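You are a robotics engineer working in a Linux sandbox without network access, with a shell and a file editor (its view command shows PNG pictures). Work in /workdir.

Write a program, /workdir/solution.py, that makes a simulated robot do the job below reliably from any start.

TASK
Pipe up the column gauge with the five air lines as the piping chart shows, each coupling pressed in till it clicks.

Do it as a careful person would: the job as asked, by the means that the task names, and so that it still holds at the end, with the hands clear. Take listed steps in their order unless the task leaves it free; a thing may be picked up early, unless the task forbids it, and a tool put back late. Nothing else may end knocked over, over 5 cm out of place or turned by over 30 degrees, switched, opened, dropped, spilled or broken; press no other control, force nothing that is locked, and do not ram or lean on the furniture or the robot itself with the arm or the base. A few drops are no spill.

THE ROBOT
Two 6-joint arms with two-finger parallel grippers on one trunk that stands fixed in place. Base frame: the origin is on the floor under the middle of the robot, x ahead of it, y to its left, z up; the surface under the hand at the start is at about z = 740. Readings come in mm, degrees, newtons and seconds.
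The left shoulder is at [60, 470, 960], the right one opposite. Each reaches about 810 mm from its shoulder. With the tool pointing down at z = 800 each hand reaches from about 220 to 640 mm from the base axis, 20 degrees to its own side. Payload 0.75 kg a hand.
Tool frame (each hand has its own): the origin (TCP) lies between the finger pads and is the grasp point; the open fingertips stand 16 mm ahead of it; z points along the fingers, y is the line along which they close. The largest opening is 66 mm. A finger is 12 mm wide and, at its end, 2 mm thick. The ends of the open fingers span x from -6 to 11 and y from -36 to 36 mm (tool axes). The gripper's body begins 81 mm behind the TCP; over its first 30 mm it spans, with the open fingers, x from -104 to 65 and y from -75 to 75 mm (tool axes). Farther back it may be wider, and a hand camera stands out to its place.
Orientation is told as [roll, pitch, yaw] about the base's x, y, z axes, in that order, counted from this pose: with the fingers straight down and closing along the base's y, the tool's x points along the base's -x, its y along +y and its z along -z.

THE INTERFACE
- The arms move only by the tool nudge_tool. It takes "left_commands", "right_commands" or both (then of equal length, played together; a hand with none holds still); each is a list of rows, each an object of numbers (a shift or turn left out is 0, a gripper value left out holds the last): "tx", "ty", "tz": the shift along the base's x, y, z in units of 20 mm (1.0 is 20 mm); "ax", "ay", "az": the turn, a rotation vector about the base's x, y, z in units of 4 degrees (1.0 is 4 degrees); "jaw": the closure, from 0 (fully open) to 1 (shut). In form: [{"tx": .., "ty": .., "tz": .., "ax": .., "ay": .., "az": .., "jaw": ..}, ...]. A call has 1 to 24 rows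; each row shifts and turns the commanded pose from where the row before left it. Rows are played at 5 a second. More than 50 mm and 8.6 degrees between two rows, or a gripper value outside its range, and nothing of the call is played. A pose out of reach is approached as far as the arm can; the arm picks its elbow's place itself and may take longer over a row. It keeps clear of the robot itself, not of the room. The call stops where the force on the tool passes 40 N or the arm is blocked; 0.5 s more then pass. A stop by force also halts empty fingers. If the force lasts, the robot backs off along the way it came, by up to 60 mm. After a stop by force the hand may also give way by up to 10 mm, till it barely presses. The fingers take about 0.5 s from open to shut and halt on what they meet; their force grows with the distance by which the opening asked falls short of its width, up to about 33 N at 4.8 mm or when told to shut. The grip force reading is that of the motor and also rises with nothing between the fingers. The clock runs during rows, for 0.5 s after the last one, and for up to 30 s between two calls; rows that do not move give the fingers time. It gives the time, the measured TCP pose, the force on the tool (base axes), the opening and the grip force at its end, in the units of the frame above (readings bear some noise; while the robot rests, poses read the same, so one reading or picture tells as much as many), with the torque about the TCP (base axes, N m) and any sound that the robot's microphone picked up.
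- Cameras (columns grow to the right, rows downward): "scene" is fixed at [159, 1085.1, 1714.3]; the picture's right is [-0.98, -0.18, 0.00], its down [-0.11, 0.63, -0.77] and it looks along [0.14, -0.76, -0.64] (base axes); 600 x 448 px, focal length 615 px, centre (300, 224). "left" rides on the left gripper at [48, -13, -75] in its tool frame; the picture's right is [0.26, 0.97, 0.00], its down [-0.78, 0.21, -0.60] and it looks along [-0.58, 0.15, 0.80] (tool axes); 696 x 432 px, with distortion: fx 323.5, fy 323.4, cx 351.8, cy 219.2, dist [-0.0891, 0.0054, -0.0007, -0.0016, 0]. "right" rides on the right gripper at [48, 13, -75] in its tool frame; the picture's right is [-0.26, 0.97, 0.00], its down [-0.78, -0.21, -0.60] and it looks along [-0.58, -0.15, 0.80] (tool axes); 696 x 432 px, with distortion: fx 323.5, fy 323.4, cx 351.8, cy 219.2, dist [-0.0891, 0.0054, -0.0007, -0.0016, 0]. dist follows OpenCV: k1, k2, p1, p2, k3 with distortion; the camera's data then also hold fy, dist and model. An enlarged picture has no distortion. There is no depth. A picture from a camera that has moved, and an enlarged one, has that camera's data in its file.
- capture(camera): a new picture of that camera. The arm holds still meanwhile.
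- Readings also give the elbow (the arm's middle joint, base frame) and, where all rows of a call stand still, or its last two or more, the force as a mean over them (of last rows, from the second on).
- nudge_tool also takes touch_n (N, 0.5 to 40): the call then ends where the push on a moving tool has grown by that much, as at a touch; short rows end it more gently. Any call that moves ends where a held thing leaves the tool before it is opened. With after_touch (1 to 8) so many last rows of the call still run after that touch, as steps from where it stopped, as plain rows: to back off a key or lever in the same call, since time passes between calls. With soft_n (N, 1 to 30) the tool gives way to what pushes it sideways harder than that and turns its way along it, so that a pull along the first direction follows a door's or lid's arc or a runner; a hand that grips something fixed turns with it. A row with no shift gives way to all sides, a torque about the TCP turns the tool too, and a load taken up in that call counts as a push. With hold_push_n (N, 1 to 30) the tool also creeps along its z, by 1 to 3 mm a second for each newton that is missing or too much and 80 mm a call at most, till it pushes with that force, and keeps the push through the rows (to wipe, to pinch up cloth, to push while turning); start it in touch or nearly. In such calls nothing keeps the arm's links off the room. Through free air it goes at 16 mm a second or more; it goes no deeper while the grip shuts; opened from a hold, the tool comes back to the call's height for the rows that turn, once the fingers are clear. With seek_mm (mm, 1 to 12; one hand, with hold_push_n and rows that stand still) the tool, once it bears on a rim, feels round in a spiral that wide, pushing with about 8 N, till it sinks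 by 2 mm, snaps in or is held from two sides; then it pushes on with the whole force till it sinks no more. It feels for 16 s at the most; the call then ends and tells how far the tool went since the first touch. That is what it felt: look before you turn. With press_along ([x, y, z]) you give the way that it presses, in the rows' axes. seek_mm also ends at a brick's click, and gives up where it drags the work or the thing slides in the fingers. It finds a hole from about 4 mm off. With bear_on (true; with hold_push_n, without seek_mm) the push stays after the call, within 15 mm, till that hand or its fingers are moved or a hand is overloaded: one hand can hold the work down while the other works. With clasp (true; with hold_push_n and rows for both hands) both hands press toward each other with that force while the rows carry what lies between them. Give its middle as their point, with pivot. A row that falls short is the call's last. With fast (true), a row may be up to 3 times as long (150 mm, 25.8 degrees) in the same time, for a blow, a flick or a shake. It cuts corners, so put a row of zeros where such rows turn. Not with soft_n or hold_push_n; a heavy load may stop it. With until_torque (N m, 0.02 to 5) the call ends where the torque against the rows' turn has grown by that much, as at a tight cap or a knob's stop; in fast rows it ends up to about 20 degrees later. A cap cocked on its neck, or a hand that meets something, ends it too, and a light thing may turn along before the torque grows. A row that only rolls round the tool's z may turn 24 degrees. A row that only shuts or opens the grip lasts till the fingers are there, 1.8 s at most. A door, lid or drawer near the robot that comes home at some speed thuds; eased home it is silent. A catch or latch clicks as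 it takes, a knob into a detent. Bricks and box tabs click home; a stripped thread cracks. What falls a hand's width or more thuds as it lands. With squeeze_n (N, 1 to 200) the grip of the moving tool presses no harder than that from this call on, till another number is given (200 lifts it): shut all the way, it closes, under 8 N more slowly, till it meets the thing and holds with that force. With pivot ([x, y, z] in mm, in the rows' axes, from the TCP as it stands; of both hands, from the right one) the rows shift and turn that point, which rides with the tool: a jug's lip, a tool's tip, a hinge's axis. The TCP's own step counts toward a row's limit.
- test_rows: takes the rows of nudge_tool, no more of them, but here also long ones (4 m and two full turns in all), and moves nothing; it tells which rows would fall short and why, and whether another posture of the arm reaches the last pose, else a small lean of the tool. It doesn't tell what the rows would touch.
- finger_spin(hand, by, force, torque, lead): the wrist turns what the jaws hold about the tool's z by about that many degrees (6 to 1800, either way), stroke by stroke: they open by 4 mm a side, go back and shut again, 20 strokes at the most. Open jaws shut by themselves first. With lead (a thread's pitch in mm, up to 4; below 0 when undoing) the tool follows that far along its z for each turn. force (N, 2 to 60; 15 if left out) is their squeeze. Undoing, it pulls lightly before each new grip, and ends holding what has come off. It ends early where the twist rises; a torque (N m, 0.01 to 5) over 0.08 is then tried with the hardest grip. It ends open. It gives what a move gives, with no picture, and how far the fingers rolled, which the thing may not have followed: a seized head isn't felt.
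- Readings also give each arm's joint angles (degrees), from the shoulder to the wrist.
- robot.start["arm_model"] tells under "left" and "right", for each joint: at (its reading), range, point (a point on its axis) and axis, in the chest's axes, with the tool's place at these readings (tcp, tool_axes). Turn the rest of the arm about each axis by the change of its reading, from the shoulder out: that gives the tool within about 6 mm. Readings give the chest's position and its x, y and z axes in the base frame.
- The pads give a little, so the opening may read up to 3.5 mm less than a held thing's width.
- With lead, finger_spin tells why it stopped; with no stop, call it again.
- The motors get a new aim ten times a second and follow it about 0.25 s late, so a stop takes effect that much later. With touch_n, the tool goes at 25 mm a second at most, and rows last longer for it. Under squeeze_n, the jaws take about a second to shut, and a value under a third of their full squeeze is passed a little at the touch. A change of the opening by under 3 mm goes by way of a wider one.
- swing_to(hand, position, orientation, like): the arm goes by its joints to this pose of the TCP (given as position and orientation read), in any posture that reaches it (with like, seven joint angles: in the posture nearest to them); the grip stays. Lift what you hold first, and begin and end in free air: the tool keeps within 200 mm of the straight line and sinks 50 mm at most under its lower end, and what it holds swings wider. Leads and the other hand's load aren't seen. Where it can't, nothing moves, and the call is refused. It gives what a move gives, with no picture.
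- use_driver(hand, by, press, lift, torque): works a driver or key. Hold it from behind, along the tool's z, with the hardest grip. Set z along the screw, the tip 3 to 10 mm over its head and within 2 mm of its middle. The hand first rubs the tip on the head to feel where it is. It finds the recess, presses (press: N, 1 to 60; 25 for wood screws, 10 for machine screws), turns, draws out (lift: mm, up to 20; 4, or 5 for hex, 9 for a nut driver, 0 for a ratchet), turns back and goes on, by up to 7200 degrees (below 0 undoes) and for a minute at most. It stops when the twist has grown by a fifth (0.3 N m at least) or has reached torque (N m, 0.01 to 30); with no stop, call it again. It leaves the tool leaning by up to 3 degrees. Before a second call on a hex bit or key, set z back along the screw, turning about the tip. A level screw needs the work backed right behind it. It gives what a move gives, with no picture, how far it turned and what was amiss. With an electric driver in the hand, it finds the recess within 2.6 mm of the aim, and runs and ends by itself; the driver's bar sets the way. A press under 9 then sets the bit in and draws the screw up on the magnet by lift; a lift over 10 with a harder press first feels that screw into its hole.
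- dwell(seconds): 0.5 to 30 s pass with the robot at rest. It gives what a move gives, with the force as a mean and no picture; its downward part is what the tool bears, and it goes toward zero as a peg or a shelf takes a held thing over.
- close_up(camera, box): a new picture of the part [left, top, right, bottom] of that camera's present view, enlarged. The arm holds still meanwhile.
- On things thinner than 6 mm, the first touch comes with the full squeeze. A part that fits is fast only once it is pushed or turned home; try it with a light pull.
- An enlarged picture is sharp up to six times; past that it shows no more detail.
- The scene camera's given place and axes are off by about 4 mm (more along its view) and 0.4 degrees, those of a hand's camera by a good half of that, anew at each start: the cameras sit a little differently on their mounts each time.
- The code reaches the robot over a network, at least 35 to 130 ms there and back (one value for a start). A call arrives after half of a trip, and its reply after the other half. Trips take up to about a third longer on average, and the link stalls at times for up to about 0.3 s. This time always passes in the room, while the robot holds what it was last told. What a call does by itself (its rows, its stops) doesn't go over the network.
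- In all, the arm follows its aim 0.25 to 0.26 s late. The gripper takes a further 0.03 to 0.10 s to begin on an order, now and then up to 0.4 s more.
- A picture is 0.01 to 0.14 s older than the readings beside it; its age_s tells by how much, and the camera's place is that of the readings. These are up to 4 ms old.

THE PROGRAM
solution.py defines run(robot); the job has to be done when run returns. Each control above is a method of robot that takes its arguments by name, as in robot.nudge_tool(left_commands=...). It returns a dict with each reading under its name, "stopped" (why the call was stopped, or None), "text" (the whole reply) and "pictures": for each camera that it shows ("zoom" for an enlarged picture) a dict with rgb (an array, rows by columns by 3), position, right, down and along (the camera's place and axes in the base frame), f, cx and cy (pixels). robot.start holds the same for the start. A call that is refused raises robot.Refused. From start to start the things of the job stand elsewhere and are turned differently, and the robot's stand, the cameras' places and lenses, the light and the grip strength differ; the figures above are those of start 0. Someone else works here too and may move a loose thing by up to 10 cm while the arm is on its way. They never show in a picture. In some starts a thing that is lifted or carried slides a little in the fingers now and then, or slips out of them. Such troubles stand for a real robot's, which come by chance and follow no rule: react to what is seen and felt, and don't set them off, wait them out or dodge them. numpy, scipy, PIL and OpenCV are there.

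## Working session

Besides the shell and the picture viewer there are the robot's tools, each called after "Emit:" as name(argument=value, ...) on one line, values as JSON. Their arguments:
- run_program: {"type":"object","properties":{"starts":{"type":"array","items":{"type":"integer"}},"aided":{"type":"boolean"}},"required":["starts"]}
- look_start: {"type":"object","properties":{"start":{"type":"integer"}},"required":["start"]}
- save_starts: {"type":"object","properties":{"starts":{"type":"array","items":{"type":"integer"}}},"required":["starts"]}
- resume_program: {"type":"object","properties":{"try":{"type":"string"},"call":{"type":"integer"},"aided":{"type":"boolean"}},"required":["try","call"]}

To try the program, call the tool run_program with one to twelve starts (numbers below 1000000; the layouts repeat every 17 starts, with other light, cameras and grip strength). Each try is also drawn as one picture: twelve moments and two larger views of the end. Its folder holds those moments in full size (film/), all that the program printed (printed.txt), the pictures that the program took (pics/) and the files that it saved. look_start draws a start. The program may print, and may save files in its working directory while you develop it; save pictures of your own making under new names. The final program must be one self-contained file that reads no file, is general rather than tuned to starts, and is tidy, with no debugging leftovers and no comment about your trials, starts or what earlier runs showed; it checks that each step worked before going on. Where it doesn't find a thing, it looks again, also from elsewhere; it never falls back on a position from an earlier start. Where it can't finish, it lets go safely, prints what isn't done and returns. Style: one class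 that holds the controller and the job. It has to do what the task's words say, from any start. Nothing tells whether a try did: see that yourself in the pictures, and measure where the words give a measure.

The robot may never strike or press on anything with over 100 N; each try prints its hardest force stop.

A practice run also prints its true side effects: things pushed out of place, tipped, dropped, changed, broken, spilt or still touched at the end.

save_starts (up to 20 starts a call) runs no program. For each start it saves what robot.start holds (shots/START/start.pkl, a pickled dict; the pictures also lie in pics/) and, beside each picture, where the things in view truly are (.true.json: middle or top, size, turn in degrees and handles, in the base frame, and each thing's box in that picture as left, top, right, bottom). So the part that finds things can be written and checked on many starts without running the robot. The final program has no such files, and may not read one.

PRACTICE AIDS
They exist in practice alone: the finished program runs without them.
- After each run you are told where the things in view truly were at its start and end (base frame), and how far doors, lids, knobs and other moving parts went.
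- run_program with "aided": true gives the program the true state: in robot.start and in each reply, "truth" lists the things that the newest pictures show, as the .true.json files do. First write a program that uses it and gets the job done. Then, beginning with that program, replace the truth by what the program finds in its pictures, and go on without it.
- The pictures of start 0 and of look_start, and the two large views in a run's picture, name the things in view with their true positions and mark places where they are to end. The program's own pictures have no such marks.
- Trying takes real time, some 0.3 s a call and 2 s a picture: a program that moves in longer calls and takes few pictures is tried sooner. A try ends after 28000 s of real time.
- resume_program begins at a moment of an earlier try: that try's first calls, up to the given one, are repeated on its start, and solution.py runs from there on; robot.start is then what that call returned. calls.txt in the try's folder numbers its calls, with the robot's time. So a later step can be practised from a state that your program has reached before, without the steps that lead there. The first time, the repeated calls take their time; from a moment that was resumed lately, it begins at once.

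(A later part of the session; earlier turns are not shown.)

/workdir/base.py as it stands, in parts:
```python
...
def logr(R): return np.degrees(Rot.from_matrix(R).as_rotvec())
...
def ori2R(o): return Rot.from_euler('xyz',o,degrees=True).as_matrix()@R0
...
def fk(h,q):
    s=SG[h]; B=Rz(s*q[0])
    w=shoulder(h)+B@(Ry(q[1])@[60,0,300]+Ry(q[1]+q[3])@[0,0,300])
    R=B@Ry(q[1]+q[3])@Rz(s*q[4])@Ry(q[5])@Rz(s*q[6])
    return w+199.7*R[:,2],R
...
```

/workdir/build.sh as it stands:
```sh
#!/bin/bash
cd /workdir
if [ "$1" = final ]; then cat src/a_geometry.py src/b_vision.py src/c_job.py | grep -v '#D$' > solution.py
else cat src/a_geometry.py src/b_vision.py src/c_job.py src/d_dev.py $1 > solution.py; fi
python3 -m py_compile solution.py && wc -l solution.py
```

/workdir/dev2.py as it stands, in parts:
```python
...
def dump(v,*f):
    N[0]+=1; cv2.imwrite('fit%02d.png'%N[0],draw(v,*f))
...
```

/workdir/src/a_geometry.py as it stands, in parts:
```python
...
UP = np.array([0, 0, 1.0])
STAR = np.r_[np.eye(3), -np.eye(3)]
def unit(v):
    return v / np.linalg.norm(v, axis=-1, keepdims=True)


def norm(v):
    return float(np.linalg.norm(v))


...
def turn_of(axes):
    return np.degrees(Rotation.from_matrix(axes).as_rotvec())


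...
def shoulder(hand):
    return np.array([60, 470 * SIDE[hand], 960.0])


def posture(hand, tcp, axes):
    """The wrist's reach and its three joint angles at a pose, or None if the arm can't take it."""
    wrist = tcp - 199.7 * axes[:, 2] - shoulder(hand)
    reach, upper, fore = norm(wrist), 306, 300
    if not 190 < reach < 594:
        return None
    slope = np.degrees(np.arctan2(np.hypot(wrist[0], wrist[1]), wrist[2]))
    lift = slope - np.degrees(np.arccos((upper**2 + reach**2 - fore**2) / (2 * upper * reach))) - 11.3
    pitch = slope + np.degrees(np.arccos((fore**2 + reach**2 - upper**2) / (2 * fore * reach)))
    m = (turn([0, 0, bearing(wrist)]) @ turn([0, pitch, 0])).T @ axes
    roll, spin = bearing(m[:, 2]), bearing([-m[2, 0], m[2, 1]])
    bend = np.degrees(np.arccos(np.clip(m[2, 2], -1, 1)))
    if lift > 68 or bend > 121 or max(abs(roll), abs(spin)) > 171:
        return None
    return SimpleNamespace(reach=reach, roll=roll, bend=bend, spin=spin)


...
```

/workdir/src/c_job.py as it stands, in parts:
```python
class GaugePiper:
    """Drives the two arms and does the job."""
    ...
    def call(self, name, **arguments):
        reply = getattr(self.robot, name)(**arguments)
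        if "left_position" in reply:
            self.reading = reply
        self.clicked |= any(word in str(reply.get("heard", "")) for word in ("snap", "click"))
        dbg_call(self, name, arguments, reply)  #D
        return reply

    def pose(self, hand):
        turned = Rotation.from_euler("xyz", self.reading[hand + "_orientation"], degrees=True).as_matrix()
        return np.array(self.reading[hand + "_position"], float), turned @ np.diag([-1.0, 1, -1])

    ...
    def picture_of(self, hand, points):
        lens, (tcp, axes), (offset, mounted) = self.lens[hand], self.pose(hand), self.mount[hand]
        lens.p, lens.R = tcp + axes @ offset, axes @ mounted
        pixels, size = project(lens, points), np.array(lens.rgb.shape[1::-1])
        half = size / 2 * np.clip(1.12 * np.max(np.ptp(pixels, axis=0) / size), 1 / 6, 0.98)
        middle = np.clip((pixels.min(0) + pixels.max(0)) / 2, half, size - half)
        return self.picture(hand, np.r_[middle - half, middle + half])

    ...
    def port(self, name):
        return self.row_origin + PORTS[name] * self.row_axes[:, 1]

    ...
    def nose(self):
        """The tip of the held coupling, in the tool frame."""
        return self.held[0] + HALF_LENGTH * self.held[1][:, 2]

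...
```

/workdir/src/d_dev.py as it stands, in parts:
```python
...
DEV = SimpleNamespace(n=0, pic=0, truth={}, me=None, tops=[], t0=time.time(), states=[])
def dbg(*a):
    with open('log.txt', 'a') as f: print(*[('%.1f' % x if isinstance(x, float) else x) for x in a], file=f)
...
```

View /workdir/v/m.jpg

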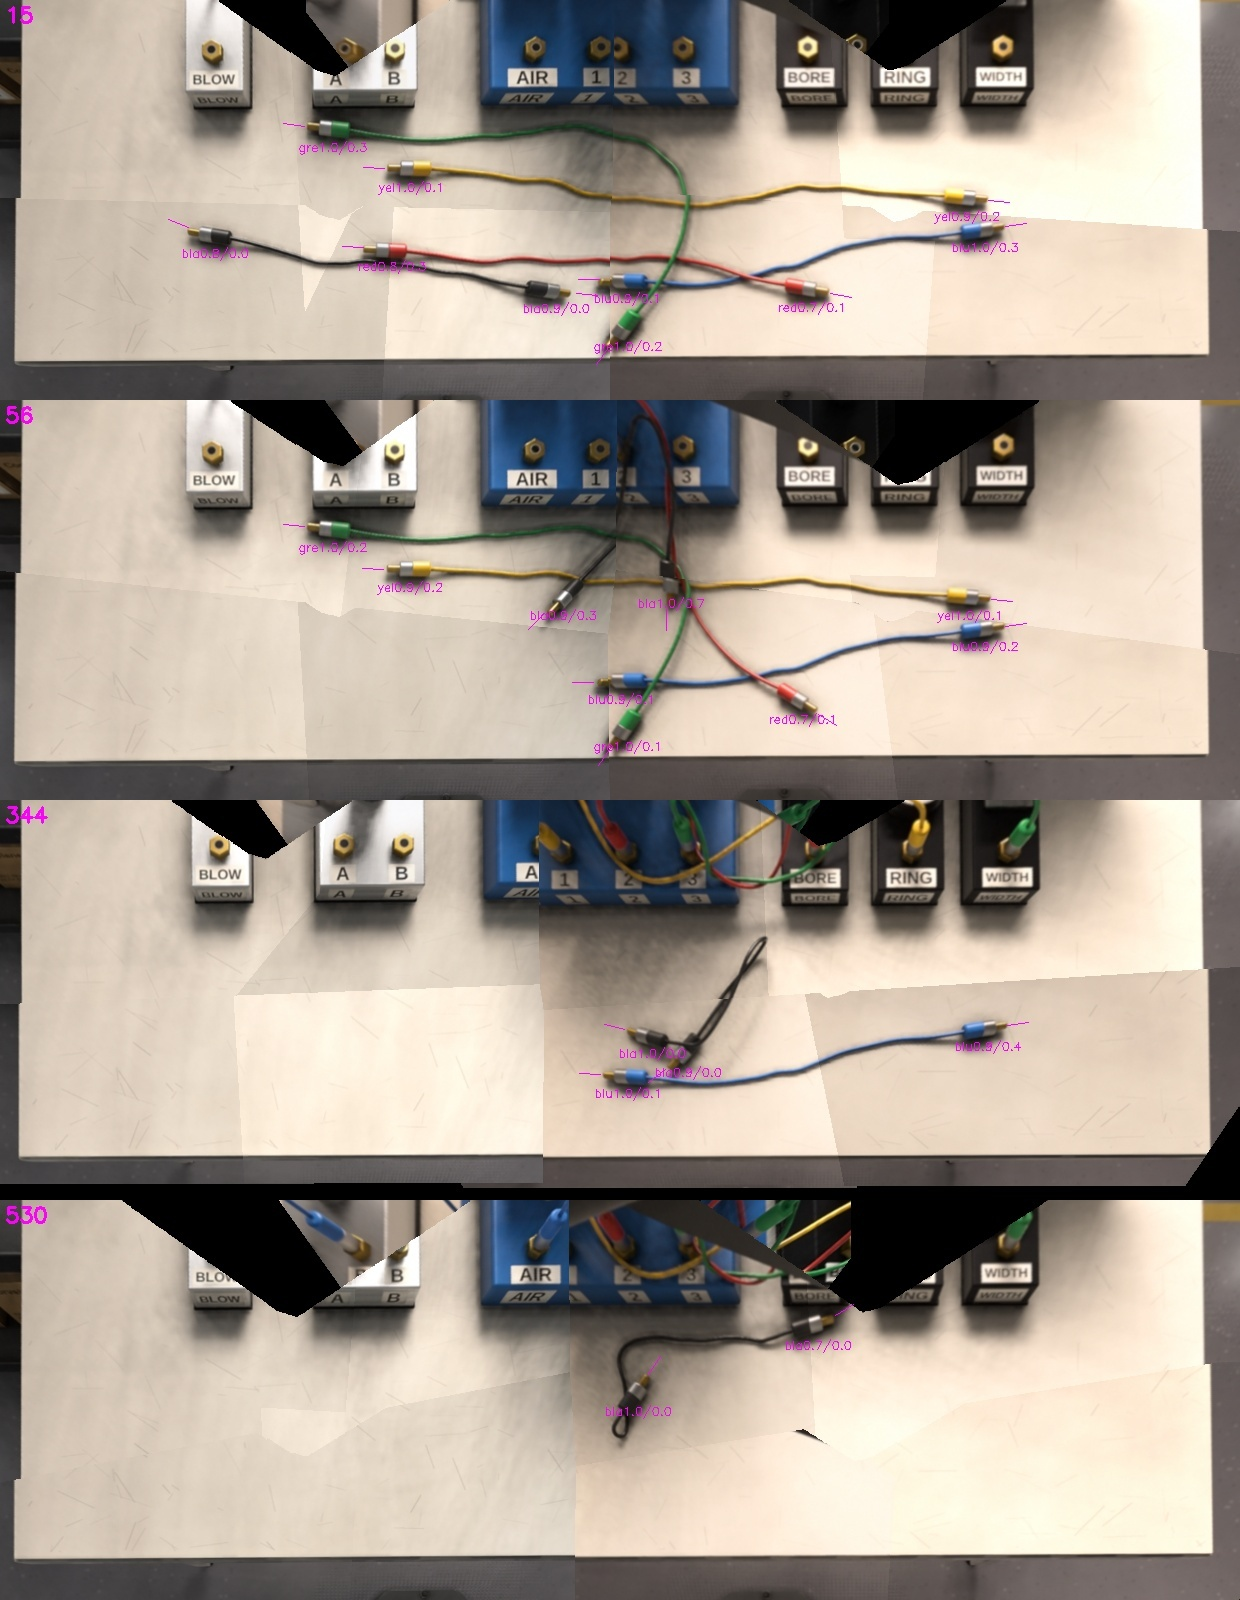

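```bash
cd /workdir && mkdir -p x && cat > x/e1.py <<'E'

def revive(robot, path):
    me = GaugePiper.__new__(GaugePiper); me.__dict__.update(pickle.load(open(path, 'rb'))); me.robot = robot; me.reading = robot.start
    return me
def show(me, hand, tag, p0=0):
    r = me.reading
    print(tag, 'p', np.array(r[hand + '_position']) - p0, 'o', r[hand + '_orientation'], 'F', r[hand + '_contact_force'], 'T', r[hand + '_ft_torque'], 'q', r[hand + '_joint angles'], r.get('heard') or '', (r.get('stopped') or '')[:60])
def true_of(me, hand, colour, near):
    tcp, axes = me.pose(hand)
    v = me.picture_of(hand, tcp + axes @ [0, 0, 18] + 25 * STAR); cv2.imwrite('t%03d.jpg' % DEV.n, v.rgb[..., ::-1])
    T = [t for t in DEV.seen if t['name'] == colour + ' coupling']
    print('   true', min(T, key=lambda t: norm(t['centre'] - near)) if T else None)
def run(robot):
    me = revive(robot, '/workdir/runs/014_start4/state089.pkl'); h = 'left'; P = me.port('2')
    print(list(robot.start.keys()))
    p0 = me.pose(h)[0]; show(me, h, 'start'); true_of(me, h, 'red', P)
    me.call('nudge_tool', left_commands=[{}] * 3, press_along=[0, 0, -1], hold_push_n=18, seek_mm=4); show(me, h, 'seek', p0); print(me.reading['text']); true_of(me, h, 'red', P)
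    log = [(None, me.reading)]
    def go(**row):
        me.call('nudge_tool', left_commands=[row, {}, {}]); show(me, h, str(row), p0); log.append((row, me.reading))
    for k in range(4): go(tz=-0.15)
    true_of(me, h, 'red', P)
    for k in range(4): go(tx=-0.075, ty=0.065)
    true_of(me, h, 'red', P)
    for k in range(3): go(tz=-0.15, tx=-0.075, ty=0.065)
    true_of(me, h, 'red', P)
    pickle.dump(log, open('log.pkl', 'wb'))
E
./build.sh x/e1.py
```

```text
1103 solution.py
```

Emit:
resume_program(try="014_start4", call=114, aided=true)

```text
start 4: the program ran to its end; ended at 180 s after 17 calls; force stops 0; side effects: ag green line is still touched; picture: runs/015_start4/film.png
truly, at the start (base frame, mm): black air line middle [385.0, 362.0, 743.0]; black coupling middle [408.0, 532.0, 747.0], turned -10.0 degrees; black coupling middle [363.0, 192.0, 747.0], turned -10.0 degrees; blue air line middle [409.0, -147.0, 743.0]; blue coupling middle [382.0, 33.0, 747.0], turned 2.0 degrees; blue coupling middle [431.0, -327.0, 747.0], turned -1.0 degrees; yellow air line middle [497.0, 90.0, 742.0]; yellow coupling middle [507.0, 372.0, 747.0], turned -5.0 degrees; yellow coupling middle [488.0, -191.0, 747.0], turned -4.0 degrees; red air line middle [414.0, 46.0, 743.0]; red coupling middle [418.0, 256.0, 747.0], turned -8.0 degrees; red coupling middle [382.0, -159.0, 747.0], turned -108.0 degrees; green air line middle [447.0, 51.0, 742.0]; green coupling middle [464.0, 322.0, 747.0], turned -4.0 degrees; green coupling middle [430.0, -220.0, 747.0], turned -3.0 degrees
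truly, at the end (base frame, mm): black air line middle [385.0, 362.0, 743.0]; black coupling middle [408.0, 532.0, 747.0], turned -10.0 degrees; black coupling middle [363.0, 192.0, 747.0], turned -10.0 degrees; blue air line middle [412.0, -146.0, 743.0]; blue coupling middle [387.0, 34.0, 747.0], turned -170.0 degrees; blue coupling middle [432.0, -326.0, 747.0], turned 7.0 degrees; yellow air line middle [497.0, 90.0, 742.0]; yellow coupling middle [507.0, 372.0, 747.0], turned -4.0 degrees; yellow coupling middle [488.0, -191.0, 747.0], turned -4.0 degrees; red air line middle [414.0, 45.0, 744.0]; red coupling middle [422.0, 256.0, 747.0], turned -4.0 degrees; red coupling middle [381.0, -161.0, 747.0], turned 163.0 degrees; green air line middle [438.0, -8.0, 765.0]; green coupling middle [316.0, 77.0, 749.0], turned 9.0 degrees; green coupling middle [432.0, -211.0, 749.0], turned -41.0 degrees
e first touch: [-8.3, 5.6, -0.2]
chest position: [-0.0, -0.1, 959.9]
chest axes: [[1.0, 0.0, 0.0], [0.0, 1.0, 0.0001], [0.0, -0.0001, 1.0]]
   true {'name': 'red coupling', 'centre': [381.0, -161.0, 747.0], 'size': [14.0, 14.0, 43.0], 'yaw': 163.0, 'tilt': 90, 'foot_top_z': [738.0, 756.0]}
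{'tz': -0.15} p [ -8.8   7.  -29.4] o [4.5, -59.4, -8.0] F [0.7, 1.3, 9.0] T [-0.01, -0.06, -0.04] q [52.1, 59.0, 0.0, 66.2, -82.0, 41.3, 107.3]  
{'tz': -0.15} p [ -8.7   6.9 -29.5] o [4.6, -59.5, -8.1] F [-2.9, 5.3, 13.0] T [0.02, -0.02, -0.05] q [52.1, 59.1, 0.0, 66.2, -82.2, 41.4, 107.5]  
{'tz': -0.15} p [ -8.7   6.8 -29.6] o [5.1, -59.9, -8.4] F [-6.2, 7.3, 17.2] T [0.03, -0.01, -0.03] q [52.2, 59.2, 0.0, 66.1, -82.8, 41.7, 107.9]  
{'tz': -0.15} p [ -8.7   6.8 -29.7] o [5.3, -60.0, -8.5] F [-9.3, 9.8, 18.5] T [0.02, 0.01, 0.01] q [52.3, 59.3, 0.0, 66.0, -82.9, 41.9, 107.9]  
   true {'name': 'red coupling', 'centre': [381.0, -161.0, 747.0], 'size': [14.0, 14.0, 43.0], 'yaw': 163.0, 'tilt': 90, 'foot_top_z': [738.0, 756.0]}
{'tx': -0.075, 'ty': 0.065} p [ -8.7   6.9 -29.6] o [4.7, -60.3, -7.9] F [-5.7, 6.0, 17.9] T [0.1, 0.0, 0.01] q [52.3, 59.3, 0.0, 66.2, -83.3, 41.9, 108.7]  
{'tx': -0.075, 'ty': 0.065} p [ -8.8   6.9 -29.5] o [4.5, -60.4, -7.7] F [-2.7, 3.1, 16.2] T [0.08, -0.03, 0.04] q [52.3, 59.3, 0.0, 66.3, -83.7, 41.9, 109.2]  
{'tx': -0.075, 'ty': 0.065} p [ -8.9   7.2 -29.3] o [3.7, -60.7, -7.2] F [4.7, -3.8, 11.6] T [0.03, -0.2, 0.1] q [52.2, 59.1, 0.0, 66.9, -84.7, 41.6, 110.4]  
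{'tx': -0.075, 'ty': 0.065} p [-10.2   7.9 -29.2] o [3.4, -60.7, -7.1] F [9.6, -8.3, 8.9] T [-0.05, -0.27, 0.05] q [52.2, 58.7, 0.0, 67.7, -85.3, 41.3, 111.1]  
   true {'name': 'red coupling', 'centre': [381.0, -161.0, 747.0], 'size': [14.0, 14.0, 43.0], 'yaw': 163.0, 'tilt': 90, 'foot_top_z': [738.0, 756.0]}
{'tz': -0.15, 'tx': -0.075, 'ty': 0.065} p [-10.9   8.5 -29.1] o [2.9, -60.9, -6.7] F [10.2, -7.9, 10.2] T [-0.11, -0.21, 0.05] q [52.2, 58.4, 0.0, 68.3, -86.1, 41.2, 112.2]  
{'tz': -0.15, 'tx': -0.075, 'ty': 0.065} p [-11.3   8.9 -29. ] o [2.6, -61.2, -6.5] F [10.1, -8.0, 11.9] T [-0.07, -0.22, 0.03] q [52.2, 58.3, 0.0, 68.8, -86.9, 41.2, 113.1]  
{'tz': -0.15, 'tx': -0.075, 'ty': 0.065} p [-11.6   9.6 -28.9] o [2.1, -61.5, -6.0] F [11.0, -8.9, 12.6] T [-0.09, -0.22, 0.04] q [52.2, 58.3, 0.0, 69.1, -87.8, 41.2, 114.2]  
   true {'name': 'red coupling', 'centre': [381.0, -161.0, 747.0], 'size': [14.0, 14.0, 43.0], 'yaw': 163.0, 'tilt': 90, 'foot_top_z': [738.0, 756.0]}
```

```bash
cd /workdir && head -c 1500 runs/015_start4/printed.txt; cat > k.py <<'E'
from base import *
log=pickle.load(open('runs/015_start4/log.pkl','rb')); h='left'
def jac(h,q):
    p,R=fk(h,q); J=[]
    for i in (0,1,3,4,5,6):
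        d=np.array(q,float); d[i]+=0.01; p2,R2=fk(h,d); J.append(np.r_[(p2-p)/1000,np.radians(logr(R2@R.T))]/np.radians(0.01))
    return np.array(J).T
r0=log[0][1]; pc=np.array(r0[h+'_position']); Rc=ori2R(r0[h+'_orientation'])
np.set_printoptions(precision=2)
D=[];T=[]
for row,r in log:
    if row: pc=pc+20*np.array([row.get(k,0) for k in('tx','ty','tz')])
    q=np.array(r[h+'_joint angles']); J=jac(h,q); p=np.array(r[h+'_position']); R=ori2R(r[h+'_orientation'])
    dq=np.linalg.solve(J,np.r_[(pc-p)/1000,np.radians(logr(Rc@R.T))]); tau=-J.T@np.r_[r[h+'_contact_force'],r[h+'_ft_torque']]
    print(np.degrees(dq),tau); D.append(dq);T.append(tau)
D=np.array(D);T=np.array(T)
for i in range(6): print(i,np.polyfit(D[:,i],T[:,i],1))
E
python3 k.py
```

```text
['stopped', 'text', 'clock', 'left_position', 'left_orientation', 'left_contact_force', 'left_ft_torque', 'left_grip_width', 'left_grasp_force', 'left_joint angles', 'left_elbow', 'right_position', 'right_orientation', 'right_contact_force', 'right_ft_torque', 'right_grip_width', 'right_grasp_force', 'right_joint angles', 'right_elbow', "left joints allow a turn about the tool's z of", 'chest position', 'chest axes', 'truth', 'pictures', 'arm_model']
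start p [568.2  34.6 818.6] o [4.7, -58.1, -8.5] F [-0.9, 2.2, 1.0] T [0.0, 0.02, -0.02] q [51.6, 57.2, 0.0, 62.6, -74.2, 41.5, 97.3]  
   true {'name': 'red coupling', 'centre': [381.0, -161.0, 747.0], 'size': [14.0, 14.0, 43.0], 'yaw': 163.0, 'tilt': 90, 'foot_top_z': [738.0, 756.0]}
seek p [ -8.9   7.  -29.4] o [4.6, -59.4, -8.0] F [5.9, -4.4, 5.5] T [-0.03, -0.11, 0.03] q [52.1, 59.0, 0.0, 66.2, -82.0, 41.3, 107.3]  
clock: 166.4
left_position: [559.3, 41.6, 789.2]
left_orientation: [4.6, -59.4, -8.0]
left_contact_force: [5.9, -4.4, 5.5]
left_mean force: [0.39, -0.21, 8.24]
left_ft_torque: [-0.03, -0.11, 0.03]
left_grip_width: 0.0
left_grasp_force: 23.7
left_joint angles: [52.1, 59.0, 0.0, 66.2, -82.0, 41.3, 107.3]
left_elbow: [236.6, 243.7, 1063.9]
right_position: [298.9, -432.5, 1085.4]
right_orientation: [1.0, -0.3, -0.8]
right_contact_force: [0.0, 1.1, 0.7]
right_mean force: [0.16, 0.13, 0.1]
right_ft_torque: [-0.04, -0.01, -0.03]
right_grip_width: 0.3
right_grasp_force: 23.7
right_joint angles: [8.2, -22.3, 0.0, 107.5, 0[-0.  0.  0.  0. -0.  0.] [ 0.36  4.86  4.    1.19  0.18 -0.04]
[ 0.03  0.43 -0.24 -0.16  0.1   0.26] [ 0.91  5.75  3.1   1.   -0.79  0.01]
[ 0.02  0.77 -0.37 -0.26  0.01  0.51] [ 1.35  7.36  3.    1.01 -1.61  0.04]
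[-0.1   0.95 -0.38 -0.02 -0.46  0.5 ] [ 0.96  9.44  3.51  1.15 -2.13  0.04]
[-0.14  1.26 -0.46 -0.2  -0.66  0.81] [ 0.91  9.61  2.91  0.95 -2.57  0.01]
[-0.11  0.92  0.12 -0.03 -0.67  0.53] [ 0.56 10.05  4.05  1.33 -2.04  0.08]
[-0.08  0.58  0.82 -0.28 -0.69  0.87] [ 0.43  9.7   4.61  1.46 -1.57  0.05]
[ 0.03  0.44  0.99  0.31 -0.36  0.24] [ 0.22  8.58  5.84  1.8  -0.48 -0.01]
[ 0.06  0.46  0.99  0.41 -0.14  0.14] [ 0.02  8.06  6.8   2.06  0.3  -0.05]
[ 0.09  0.72  1.02  0.44 -0.06  0.12] [ 0.48  8.9   7.3   2.13  0.11 -0.11]
[ 0.12  0.9   1.16  0.57 -0.06  0.13] [ 0.36  9.96  7.88  2.35 -0.05 -0.06]
[ 0.16  1.07  1.32  0.67 -0.11  0.04] [ 0.31 10.64  8.5   2.5  -0.04 -0.09]
0 [-90.98   0.58]
1 [237.93   5.63]
2 [159.02   3.97]
3 [89.96  1.39]
4 [144.62  -0.23]
5 [ 9.08 -0.06]
```

```bash
cd /workdir && cat > x/e2.py <<'E'

STIFF = np.array([200, 240, 160, 90, 90, 30.0])
LOG = []
def give(self, hand, point, force):
    tcp, axes = self.pose(hand)
    S, E, W = shoulder(hand), np.array(self.reading[hand + "_elbow"]), tcp - 199.7 * axes[:, 2]
    n = unit(np.cross(UP, W - S))
    A = np.array([UP, n, n, unit(W - E), unit(np.cross(W - E, axes[:, 2])), axes[:, 2]]); O = np.array([S, S, E, W, W, W])
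    dq = np.cross(A, point - O) @ force / 1000 / STIFF
    return dq @ np.cross(A, tcp - O), np.degrees(dq @ A)
def true_of(me, hand, near):
    tcp, axes = me.pose(hand)
    v = me.picture_of(hand, tcp + axes @ [0, 0, 22] + 25 * STAR); cv2.imwrite('t%03d.jpg' % DEV.n, v.rgb[..., ::-1])
    T = [t for t in DEV.seen if t['name'].endswith(' coupling')]
    if T:
        t = min(T, key=lambda t: norm(t['centre'] - near)); dbg('   true', t['centre'], t.get('tilt'))
def press(self, hand, push, mouth):
    self.clicked = False
    key = hand + "_commands"
    self.call("nudge_tool", **{key: [{}] * 3}); base = np.array(self.reading[hand + "_mean force"]); dbg('   base', base)
    self.call("nudge_tool", **{key: [{}] * 3}, press_along=[0, 0, -1], hold_push_n=9, seek_mm=4)
    dbg("   seek", self.clicked, self.pose(hand)[0] - mouth, self.reading[hand + "_contact_force"], self.reading.get("the %s tool went since the first touch" % hand), (self.reading["stopped"] or "")[28:90])
    true_of(self, hand, mouth)
    self.call("nudge_tool", **{key: [{}] * 3})
    series = [(None, self.reading)]; R0 = self.pose(hand)[1]
    for k in range(12):
        F = np.array(self.reading[hand + "_mean force"]); tcp, axes = self.pose(hand)
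        dbg('     ', k, 'p', tcp - mouth, 'r', turn_of(axes @ R0.T), 'F', F, 'T', np.array(self.reading[hand + '_ft_torque']) * 100, self.clicked)
        if self.clicked: break
        want = np.array([0, 0, min(F[2] + 4, 26)]) + base * [0.5, 0.5, 0]
        d, r = give(self, hand, tcp + axes @ self.nose(), -0.8 * (want - F))
        s = min(1, 8 / norm(d)); row = dict(zip(("tx", "ty", "tz", "ax", "ay", "az"), (s * np.r_[d / 20, r / 4]).tolist()))
        self.call("nudge_tool", **{key: [row, {}, {}, {}]}); series.append((row, self.reading))
        if self.reading['stopped']: break
    LOG.append((hand, [(a, {k: v for k, v in b.items() if k not in ('pictures', 'truth')}) for a, b in series])); pickle.dump(LOG, open('press.pkl', 'wb'))
    true_of(self, hand, mouth)
    tot = -np.sum([list(a.values()) for a, _ in series[1:]], 0) if len(series) > 1 else None
    if tot is not None:
        F = np.array(self.reading[hand + "_contact_force"]); d, r = give(self, hand, self.pose(hand)[0], F - base)
        self.call("nudge_tool", **{key: [dict(zip(("tx", "ty", "tz", "ax", "ay", "az"), (np.r_[d / 20, r / 4] / 2).tolist()))] * 2 + [{}] * 2})
        dbg('   eased', self.pose(hand)[0] - mouth, self.reading[hand + "_mean force"])
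    if len(LOG) >= 4: raise SystemError
    return self.clicked
GaugePiper.press = press
E
sed -i 's/if lift > 68 or/if lift > 62 or/' src/a_geometry.py; ./build.sh x/e2.py
```

```text
1120 solution.py
```

Emit:
run_program(starts=[0,1,2,3,4,5,8,9], aided=true)

```text
start 0: the program ran to its end; ended at 214 s after 186 calls; force stops 0; side effects: ag yellow line b is still touched; picture: runs/016_start0/film.png
truly, at the start (base frame, mm): black air line middle [349.0, 240.0, 743.0]; black coupling middle [378.0, 409.0, 747.0], turned -12.0 degrees; black coupling middle [321.0, 71.0, 747.0], turned -12.0 degrees; blue air line middle [350.0, -181.0, 743.0]; blue coupling middle [328.0, -2.0, 747.0], turned 10.0 degrees; blue coupling middle [378.0, -359.0, 747.0], turned 2.0 degrees; yellow air line middle [421.0, -67.0, 742.0]; yellow coupling middle [441.0, 213.0, 747.0], turned -6.0 degrees; yellow coupling middle [411.0, -346.0, 747.0], turned -10.0 degrees; red air line middle [349.0, 23.0, 743.0]; red coupling middle [362.0, 234.0, 747.0], turned -7.0 degrees; red coupling middle [320.0, -185.0, 747.0], turned -99.0 degrees; green air line middle [439.0, 55.0, 744.0]; green coupling middle [482.0, 293.0, 747.0], turned -9.0 degrees; green coupling middle [280.0, -1.0, 747.0], turned 141.0 degrees
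truly, at the end (base frame, mm): black air line middle [481.0, -31.0, 766.0]; black coupling middle [405.0, 72.0, 747.0], turned 47.0 degrees; black coupling middle [406.0, -63.0, 747.0], turned 79.0 degrees; blue air line middle [348.0, -181.0, 743.0]; blue coupling middle [328.0, -2.0, 747.0], turned 13.0 degrees; yellow air line middle [523.0, -103.0, 792.0]; yellow coupling middle [540.0, 40.0, 789.0], turned -1.0 degrees; yellow coupling middle [540.0, -285.0, 790.0], turned -88.0 degrees; red air line middle [520.0, -109.0, 791.0]; red coupling middle [540.0, -20.0, 789.0], turned -12.0 degrees; red coupling middle [540.0, -195.0, 790.0], turned -95.0 degrees; green air line middle [461.0, 1.0, 745.0]; green coupling middle [481.0, 247.0, 747.0], turned -180.0 degrees; green coupling middle [306.0, -97.0, 747.0], turned -116.0 degrees; piping chart middle [778.0, -317.0, 873.0], turned -104.0 degrees
Traceback (most recent call last):
  File "solution.py", line 1073, in run
    me.run()
    ~~~~~~^^
  File "solution.py", line 1013, in run
    self.carry_out(step)
    ~~~~~~~~~~~~~~^^^^^^
  File "solution.py", line 994, in carry_out
    if self.holds(hand) and self.plug(hand, step.port, step.plug, tether):
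                            ~~~~~~~~~^^^^^^^^^^^^^^^^^^^^^^^^^^^^^^^^^^^^
  File "solution.py", line 947, in plug
    if self.press(hand, push, tcp):
       ~~~~~~~~~~^^^^^^^^^^^^^^^^^
  File "solution.py", line 1118, in press
    if len(LOG) >= 4: raise SystemError
                      ^^^^^^^^^^^^^^^^^
SystemError

start 1: the program ran to its end; ended at 305 s after 232 calls; force stops 0; side effects: ag green line a is still touched; picture: runs/016_start1/film.png
truly, at the start (base frame, mm): black air line middle [364.0, 326.0, 744.0]; black coupling middle [377.0, 497.0, 747.0], turned -5.0 degrees; black coupling middle [335.0, 158.0, 747.0], turned -27.0 degrees; blue air line middle [323.0, 1.0, 743.0]; blue coupling middle [289.0, 179.0, 747.0], turned 9.0 degrees; blue coupling middle [357.0, -177.0, 747.0], turned 9.0 degrees; yellow air line middle [432.0, 27.0, 742.0]; yellow coupling middle [468.0, 306.0, 747.0], turned -12.0 degrees; yellow coupling middle [397.0, -252.0, 747.0], turned -12.0 degrees; red air line middle [416.0, 214.0, 744.0]; red coupling middle [452.0, 422.0, 747.0], turned -14.0 degrees; red coupling middle [358.0, 12.0, 747.0], turned -61.0 degrees; green air line middle [380.0, 174.0, 742.0]; green coupling middle [331.0, 439.0, 747.0], turned 3.0 degrees; green coupling middle [405.0, -95.0, 747.0], turned 0.0 degrees
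truly, at the end (base frame, mm): black air line middle [497.0, 452.0, 793.0]; black coupling middle [361.0, 464.0, 747.0], turned -81.0 degrees; black coupling middle [540.0, 385.0, 790.0], turned -166.0 degrees; blue air line middle [323.0, 1.0, 743.0]; blue coupling middle [357.0, -177.0, 747.0], turned 9.0 degrees; yellow air line middle [600.0, -49.0, 858.0]; yellow coupling middle [540.0, 140.0, 789.0], turned 19.0 degrees; yellow coupling middle [540.0, -185.0, 790.0], turned 173.0 degrees; red air line middle [423.0, 211.0, 744.0]; red coupling middle [457.0, 419.0, 747.0], turned -3.0 degrees; red coupling middle [359.0, 11.0, 747.0], turned 162.0 degrees; green air line middle [482.0, 46.0, 777.0]; green coupling middle [560.0, 19.0, 800.0], turned 4.0 degrees; green coupling middle [409.0, -81.0, 747.0], turned 18.0 degrees; piping chart middle [774.0, -219.0, 873.0], turned -93.0 degrees
Traceback (most recent call last):
  File "solution.py", line 1073, in run
    me.run()
    ~~~~~~^^
  File "solution.py", line 1013, in run
    self.carry_out(step)
    ~~~~~~~~~~~~~~^^^^^^
  File "solution.py", line 994, in carry_out
    if self.holds(hand) and self.plug(hand, step.port, step.plug, tether):
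                            ~~~~~~~~~^^^^^^^^^^^^^^^^^^^^^^^^^^^^^^^^^^^^
  File "solution.py", line 947, in plug
    if self.press(hand, push, tcp):
       ~~~~~~~~~~^^^^^^^^^^^^^^^^^
  File "solution.py", line 1118, in press
    if len(LOG) >= 4: raise SystemError
                      ^^^^^^^^^^^^^^^^^
SystemError

start 2: the program ran to its end; ended at 323 s after 252 calls; force stops 0; side effects: ag green line a is still touched; picture: runs/016_start2/film.png
truly, at the start (base frame, mm): black air line middle [363.0, 237.0, 743.0]; black coupling middle [394.0, 406.0, 747.0], turned -19.0 degrees; black coupling middle [331.0, 69.0, 747.0], turned -15.0 degrees; blue air line middle [377.0, -252.0, 743.0]; blue coupling middle [382.0, -70.0, 747.0], turned -3.0 degrees; blue coupling middle [373.0, -433.0, 747.0], turned -3.0 degrees; yellow air line middle [359.0, -6.0, 742.0]; yellow coupling middle [399.0, 273.0, 747.0], turned -15.0 degrees; yellow coupling middle [319.0, -284.0, 747.0], turned -14.0 degrees; red air line middle [321.0, 178.0, 743.0]; red coupling middle [338.0, 389.0, 747.0], turned -6.0 degrees; red coupling middle [304.0, -32.0, 747.0], turned -6.0 degrees; green air line middle [370.0, -6.0, 744.0]; green coupling middle [357.0, 264.0, 747.0], turned -82.0 degrees; green coupling middle [359.0, -277.0, 747.0], turned -5.0 degrees
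truly, at the end (base frame, mm): black air line middle [427.0, -96.0, 762.0]; black coupling middle [392.0, -6.0, 748.0], turned -133.0 degrees; black coupling middle [319.0, -75.0, 747.0], turned -135.0 degrees; blue air line middle [393.0, -256.0, 743.0]; blue coupling middle [439.0, -82.0, 747.0], turned -17.0 degrees; blue coupling middle [374.0, -436.0, 747.0], turned -177.0 degrees; yellow air line middle [406.0, -47.0, 767.0]; yellow coupling middle [490.0, 40.0, 789.0], turned 1.0 degrees; yellow coupling middle [328.0, -266.0, 747.0], turned -6.0 degrees; red air line middle [319.0, 178.0, 743.0]; red coupling middle [338.0, 389.0, 747.0], turned 4.0 degrees; red coupling middle [306.0, -33.0, 747.0], turned -173.0 degrees; green air line middle [443.0, -79.0, 780.0]; green coupling middle [490.0, -80.0, 789.0], turned 43.0 degrees; green coupling middle [365.0, -283.0, 747.0], turned 165.0 degrees; piping chart middle [763.0, -302.0, 873.0], turned -83.0 degrees
Traceback (most recent call last):
  File "solution.py", line 1073, in run
    me.run()
    ~~~~~~^^
  File "solution.py", line 1013, in run
    self.carry_out(step)
    ~~~~~~~~~~~~~~^^^^^^
  File "solution.py", line 994, in carry_out
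    if self.holds(hand) and self.plug(hand, step.port, step.plug, tether):
                            ~~~~~~~~~^^^^^^^^^^^^^^^^^^^^^^^^^^^^^^^^^^^^
  File "solution.py", line 947, in plug
    if self.press(hand, push, tcp):
       ~~~~~~~~~~^^^^^^^^^^^^^^^^^
  File "solution.py", line 1118, in press
    if len(LOG) >= 4: raise SystemError
                      ^^^^^^^^^^^^^^^^^
SystemError

start 3: the program ran to its end; ended at 251 s after 205 calls; force stops 0; side effects: ag yellow line a is still touched; picture: runs/016_start3/film.png
truly, at the start (base frame, mm): black air line middle [414.0, 229.0, 743.0]; black coupling middle [453.0, 395.0, 747.0], turned -15.0 degrees; black coupling middle [375.0, 62.0, 747.0], turned -16.0 degrees; blue air line middle [427.0, -252.0, 743.0]; blue coupling middle [480.0, -79.0, 747.0], turned -19.0 degrees; blue coupling middle [371.0, -425.0, 747.0], turned -26.0 degrees; yellow air line middle [509.0, -159.0, 742.0]; yellow coupling middle [517.0, 122.0, 747.0], turned -4.0 degrees; yellow coupling middle [500.0, -441.0, 747.0], turned -4.0 degrees; red air line middle [419.0, -29.0, 743.0]; red coupling middle [428.0, 182.0, 747.0], turned -2.0 degrees; red coupling middle [391.0, -237.0, 747.0], turned -16.0 degrees; green air line middle [448.0, -51.0, 743.0]; green coupling middle [468.0, 220.0, 747.0], turned -5.0 degrees; green coupling middle [430.0, -321.0, 747.0], turned -8.0 degrees
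truly, at the end (base frame, mm): black air line middle [414.0, 229.0, 743.0]; black coupling middle [453.0, 395.0, 747.0], turned -15.0 degrees; black coupling middle [375.0, 61.0, 747.0], turned -14.0 degrees; blue air line middle [430.0, -253.0, 743.0]; blue coupling middle [494.0, -84.0, 747.0], turned 157.0 degrees; blue coupling middle [379.0, -427.0, 747.0], turned -15.0 degrees; yellow air line middle [586.0, -242.0, 812.0]; yellow coupling middle [590.0, -60.0, 789.0], turned -27.0 degrees; yellow coupling middle [590.0, -385.0, 790.0], turned 163.0 degrees; red air line middle [627.0, -202.0, 884.0]; red coupling middle [590.0, -120.0, 789.0], turned 2.0 degrees; red coupling middle [590.0, -295.0, 789.0], turned 162.0 degrees; green air line middle [448.0, -51.0, 743.0]; green coupling middle [468.0, 220.0, 747.0], turned -5.0 degrees; green coupling middle [430.0, -321.0, 747.0], turned -12.0 degrees; piping chart middle [831.0, -429.0, 873.0], turned -92.0 degrees
Traceback (most recent call last):
  File "solution.py", line 1073, in run
    me.run()
    ~~~~~~^^
  File "solution.py", line 1013, in run
    self.carry_out(step)
    ~~~~~~~~~~~~~~^^^^^^
  File "solution.py", line 994, in carry_out
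    if self.holds(hand) and self.plug(hand, step.port, step.plug, tether):
                            ~~~~~~~~~^^^^^^^^^^^^^^^^^^^^^^^^^^^^^^^^^^^^
  File "solution.py", line 947, in plug
    if self.press(hand, push, tcp):
       ~~~~~~~~~~^^^^^^^^^^^^^^^^^
  File "solution.py", line 1118, in press
    if len(LOG) >= 4: raise SystemError
                      ^^^^^^^^^^^^^^^^^
SystemError

start 4: the program ran to its end; ended at 226 s after 182 calls; force stops 0; side effects: ag yellow line a is still touched; picture: runs/016_start4/film.png
truly, at the start (base frame, mm): black air line middle [385.0, 362.0, 743.0]; black coupling middle [408.0, 532.0, 747.0], turned -10.0 degrees; black coupling middle [363.0, 192.0, 747.0], turned -10.0 degrees; blue air line middle [409.0, -147.0, 743.0]; blue coupling middle [382.0, 33.0, 747.0], turned 2.0 degrees; blue coupling middle [431.0, -327.0, 747.0], turned -1.0 degrees; yellow air line middle [497.0, 90.0, 742.0]; yellow coupling middle [507.0, 372.0, 747.0], turned -5.0 degrees; yellow coupling middle [488.0, -191.0, 747.0], turned -4.0 degrees; red air line middle [414.0, 46.0, 743.0]; red coupling middle [418.0, 256.0, 747.0], turned -8.0 degrees; red coupling middle [382.0, -159.0, 747.0], turned -108.0 degrees; green air line middle [447.0, 51.0, 742.0]; green coupling middle [464.0, 322.0, 747.0], turned -4.0 degrees; green coupling middle [430.0, -220.0, 747.0], turned -3.0 degrees
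truly, at the end (base frame, mm): black air line middle [385.0, 362.0, 743.0]; black coupling middle [408.0, 532.0, 747.0], turned -10.0 degrees; black coupling middle [363.0, 192.0, 747.0], turned -10.0 degrees; blue air line middle [408.0, -147.0, 743.0]; blue coupling middle [383.0, 33.0, 747.0], turned -173.0 degrees; blue coupling middle [431.0, -327.0, 747.0], turned 10.0 degrees; yellow air line middle [534.0, 75.0, 781.0]; yellow coupling middle [590.0, 90.0, 789.0], turned -3.0 degrees; yellow coupling middle [440.0, -137.0, 747.0], turned 169.0 degrees; red air line middle [623.0, -73.0, 885.0]; red coupling middle [590.0, 30.0, 789.0], turned -5.0 degrees; red coupling middle [590.0, -145.0, 790.0], turned 158.0 degrees; green air line middle [533.0, -74.0, 787.0]; green coupling middle [590.0, -30.0, 790.0], turned -25.0 degrees; green coupling middle [433.0, -201.0, 747.0], turned 12.0 degrees
Traceback (most recent call last):
  File "solution.py", line 1073, in run
    me.run()
    ~~~~~~^^
  File "solution.py", line 1013, in run
    self.carry_out(step)
    ~~~~~~~~~~~~~~^^^^^^
  File "solution.py", line 994, in carry_out
    if self.holds(hand) and self.plug(hand, step.port, step.plug, tether):
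                            ~~~~~~~~~^^^^^^^^^^^^^^^^^^^^^^^^^^^^^^^^^^^^
  File "solution.py", line 947, in plug
    if self.press(hand, push, tcp):
       ~~~~~~~~~~^^^^^^^^^^^^^^^^^
  File "solution.py", line 1118, in press
    if len(LOG) >= 4: raise SystemError
                      ^^^^^^^^^^^^^^^^^
SystemError

start 5: the program ran to its end; ended at 313 s after 274 calls; force stops 0; side effects: ag yellow line a is still touched; ag yellow line is still touched; picture: runs/016_start5/film.png
truly, at the start (base frame, mm): black air line middle [346.0, 295.0, 743.0]; black coupling middle [369.0, 465.0, 747.0], turned -7.0 degrees; black coupling middle [325.0, 124.0, 747.0], turned -6.0 degrees; blue air line middle [307.0, -182.0, 743.0]; blue coupling middle [323.0, -2.0, 747.0], turned -11.0 degrees; blue coupling middle [292.0, -363.0, 747.0], turned -9.0 degrees; yellow air line middle [450.0, -27.0, 742.0]; yellow coupling middle [468.0, 254.0, 747.0], turned -6.0 degrees; yellow coupling middle [432.0, -308.0, 747.0], turned -6.0 degrees; red air line middle [329.0, -86.0, 745.0]; red coupling middle [346.0, 29.0, 747.0], turned -84.0 degrees; red coupling middle [376.0, -252.0, 747.0], turned 171.0 degrees; green air line middle [404.0, 59.0, 744.0]; green coupling middle [433.0, 328.0, 747.0], turned -7.0 degrees; green coupling middle [414.0, -207.0, 747.0], turned -154.0 degrees
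truly, at the end (base frame, mm): black air line middle [346.0, 295.0, 743.0]; black coupling middle [369.0, 465.0, 747.0], turned -7.0 degrees; black coupling middle [325.0, 124.0, 747.0], turned -6.0 degrees; blue air line middle [307.0, -182.0, 743.0]; blue coupling middle [323.0, -2.0, 747.0], turned -6.0 degrees; blue coupling middle [292.0, -363.0, 747.0], turned -6.0 degrees; yellow air line middle [499.0, -58.0, 777.0]; yellow coupling middle [540.0, 40.0, 789.0], turned 7.0 degrees; yellow coupling middle [448.0, -297.0, 747.0], turned -3.0 degrees; red air line middle [521.0, -84.0, 795.0]; red coupling middle [540.0, -20.0, 789.0], turned 28.0 degrees; red coupling middle [540.0, -195.0, 789.0], turned 52.0 degrees; green air line middle [511.0, -37.0, 778.0]; green coupling middle [540.0, -80.0, 789.0], turned 106.0 degrees; green coupling middle [430.0, -211.0, 747.0], turned 155.0 degrees
Traceback (most recent call last):
  File "solution.py", line 1073, in run
    me.run()
    ~~~~~~^^
  File "solution.py", line 1013, in run
    self.carry_out(step)
    ~~~~~~~~~~~~~~^^^^^^
  File "solution.py", line 994, in carry_out
    if self.holds(hand) and self.plug(hand, step.port, step.plug, tether):
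                            ~~~~~~~~~^^^^^^^^^^^^^^^^^^^^^^^^^^^^^^^^^^^^
  File "solution.py", line 947, in plug
    if self.press(hand, push, tcp):
       ~~~~~~~~~~^^^^^^^^^^^^^^^^^
  File "solution.py", line 1118, in press
    if len(LOG) >= 4: raise SystemError
                      ^^^^^^^^^^^^^^^^^
SystemError

start 8: the program ran to its end; ended at 300 s after 236 calls; force stops 0; side effects: ag green line b is still touched; picture: runs/016_start8/film.png
truly, at the start (base frame, mm): black air line middle [304.0, 216.0, 744.0]; black coupling middle [318.0, 387.0, 747.0], turned -5.0 degrees; black coupling middle [272.0, 49.0, 747.0], turned -109.0 degrees; blue air line middle [331.0, -295.0, 743.0]; blue coupling middle [316.0, -114.0, 747.0], turned 2.0 degrees; blue coupling middle [345.0, -476.0, 747.0], turned 2.0 degrees; yellow air line middle [474.0, 50.0, 742.0]; yellow coupling middle [481.0, 331.0, 747.0], turned -4.0 degrees; yellow coupling middle [467.0, -232.0, 747.0], turned -4.0 degrees; red air line middle [316.0, -52.0, 743.0]; red coupling middle [293.0, 158.0, 747.0], turned 22.0 degrees; red coupling middle [341.0, -262.0, 747.0], turned 8.0 degrees; green air line middle [411.0, 59.0, 742.0]; green coupling middle [422.0, 330.0, 747.0], turned -5.0 degrees; green coupling middle [401.0, -213.0, 747.0], turned -5.0 degrees
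truly, at the end (base frame, mm): black air line middle [256.0, 118.0, 623.0]; black coupling middle [259.0, 121.0, 454.0], turned 151.0 degrees; black coupling middle [288.0, 103.0, 747.0], turned -121.0 degrees; blue air line middle [329.0, -295.0, 743.0]; blue coupling middle [316.0, -114.0, 747.0], turned 23.0 degrees; blue coupling middle [345.0, -476.0, 747.0], turned 153.0 degrees; yellow air line middle [474.0, 49.0, 742.0]; yellow coupling middle [481.0, 331.0, 747.0], turned -4.0 degrees; yellow coupling middle [467.0, -232.0, 747.0], turned 170.0 degrees; red air line middle [528.0, -100.0, 804.0]; red coupling middle [540.0, -20.0, 789.0], turned 82.0 degrees; red coupling middle [540.0, -195.0, 789.0], turned -93.0 degrees; green air line middle [518.0, -216.0, 800.0]; green coupling middle [540.0, -80.0, 789.0], turned -32.0 degrees; green coupling middle [540.0, -375.0, 789.0], turned 101.0 degrees; piping chart middle [804.0, -332.0, 873.0], turned -86.0 degrees
Traceback (most recent call last):
  File "solution.py", line 1073, in run
    me.run()
    ~~~~~~^^
  File "solution.py", line 1013, in run
    self.carry_out(step)
    ~~~~~~~~~~~~~~^^^^^^
  File "solution.py", line 994, in carry_out
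    if self.holds(hand) and self.plug(hand, step.port, step.plug, tether):
                            ~~~~~~~~~^^^^^^^^^^^^^^^^^^^^^^^^^^^^^^^^^^^^
  File "solution.py", line 947, in plug
    if self.press(hand, push, tcp):
       ~~~~~~~~~~^^^^^^^^^^^^^^^^^
  File "solution.py", line 1118, in press
    if len(LOG) >= 4: raise SystemError
                      ^^^^^^^^^^^^^^^^^
SystemError

start 9: the program ran to its end; ended at 256 s after 201 calls; force stops 0; side effects: ag yellow line b is still touched; picture: runs/016_start9/film.png
truly, at the start (base frame, mm): black air line middle [334.0, 140.0, 743.0]; black coupling middle [343.0, 311.0, 747.0], turned -5.0 degrees; black coupling middle [334.0, -32.0, 747.0], turned 1.0 degrees; blue air line middle [392.0, -306.0, 745.0]; blue coupling middle [326.0, -138.0, 747.0], turned -69.0 degrees; blue coupling middle [466.0, -471.0, 747.0], turned 20.0 degrees; yellow air line middle [452.0, -38.0, 742.0]; yellow coupling middle [458.0, 244.0, 747.0], turned -4.0 degrees; yellow coupling middle [445.0, -319.0, 747.0], turned -4.0 degrees; red air line middle [366.0, -110.0, 744.0]; red coupling middle [440.0, 81.0, 747.0], turned 2.0 degrees; red coupling middle [347.0, -319.0, 747.0], turned 1.0 degrees; green air line middle [385.0, -72.0, 742.0]; green coupling middle [391.0, 199.0, 747.0], turned -4.0 degrees; green coupling middle [368.0, -341.0, 747.0], turned -7.0 degrees
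truly, at the end (base frame, mm): black air line middle [334.0, 140.0, 743.0]; black coupling middle [343.0, 311.0, 747.0], turned -5.0 degrees; black coupling middle [334.0, -32.0, 747.0], turned 1.0 degrees; blue air line middle [475.0, -281.0, 754.0]; blue coupling middle [402.0, -144.0, 752.0], turned 179.0 degrees; blue coupling middle [443.0, -450.0, 747.0], turned 165.0 degrees; yellow air line middle [528.0, -198.0, 798.0]; yellow coupling middle [540.0, -60.0, 789.0], turned -16.0 degrees; yellow coupling middle [541.0, -385.0, 790.0], turned -114.0 degrees; red air line middle [522.0, -191.0, 793.0]; red coupling middle [540.0, -120.0, 790.0], turned -2.0 degrees; red coupling middle [541.0, -296.0, 796.0], turned 20.0 degrees; green air line middle [387.0, -72.0, 742.0]; green coupling middle [391.0, 199.0, 747.0], turned -2.0 degrees; green coupling middle [356.0, -339.0, 747.0], turned 168.0 degrees; piping chart middle [806.0, -424.0, 873.0], turned -95.0 degrees
Traceback (most recent call last):
  File "solution.py", line 1073, in run
    me.run()
    ~~~~~~^^
  File "solution.py", line 1013, in run
    self.carry_out(step)
    ~~~~~~~~~~~~~~^^^^^^
  File "solution.py", line 994, in carry_out
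    if self.holds(hand) and self.plug(hand, step.port, step.plug, tether):
                            ~~~~~~~~~^^^^^^^^^^^^^^^^^^^^^^^^^^^^^^^^^^^^
  File "solution.py", line 947, in plug
    if self.press(hand, push, tcp):
       ~~~~~~~~~~^^^^^^^^^^^^^^^^^
  File "solution.py", line 1118, in press
    if len(LOG) >= 4: raise SystemError
                      ^^^^^^^^^^^^^^^^^
SystemError
```

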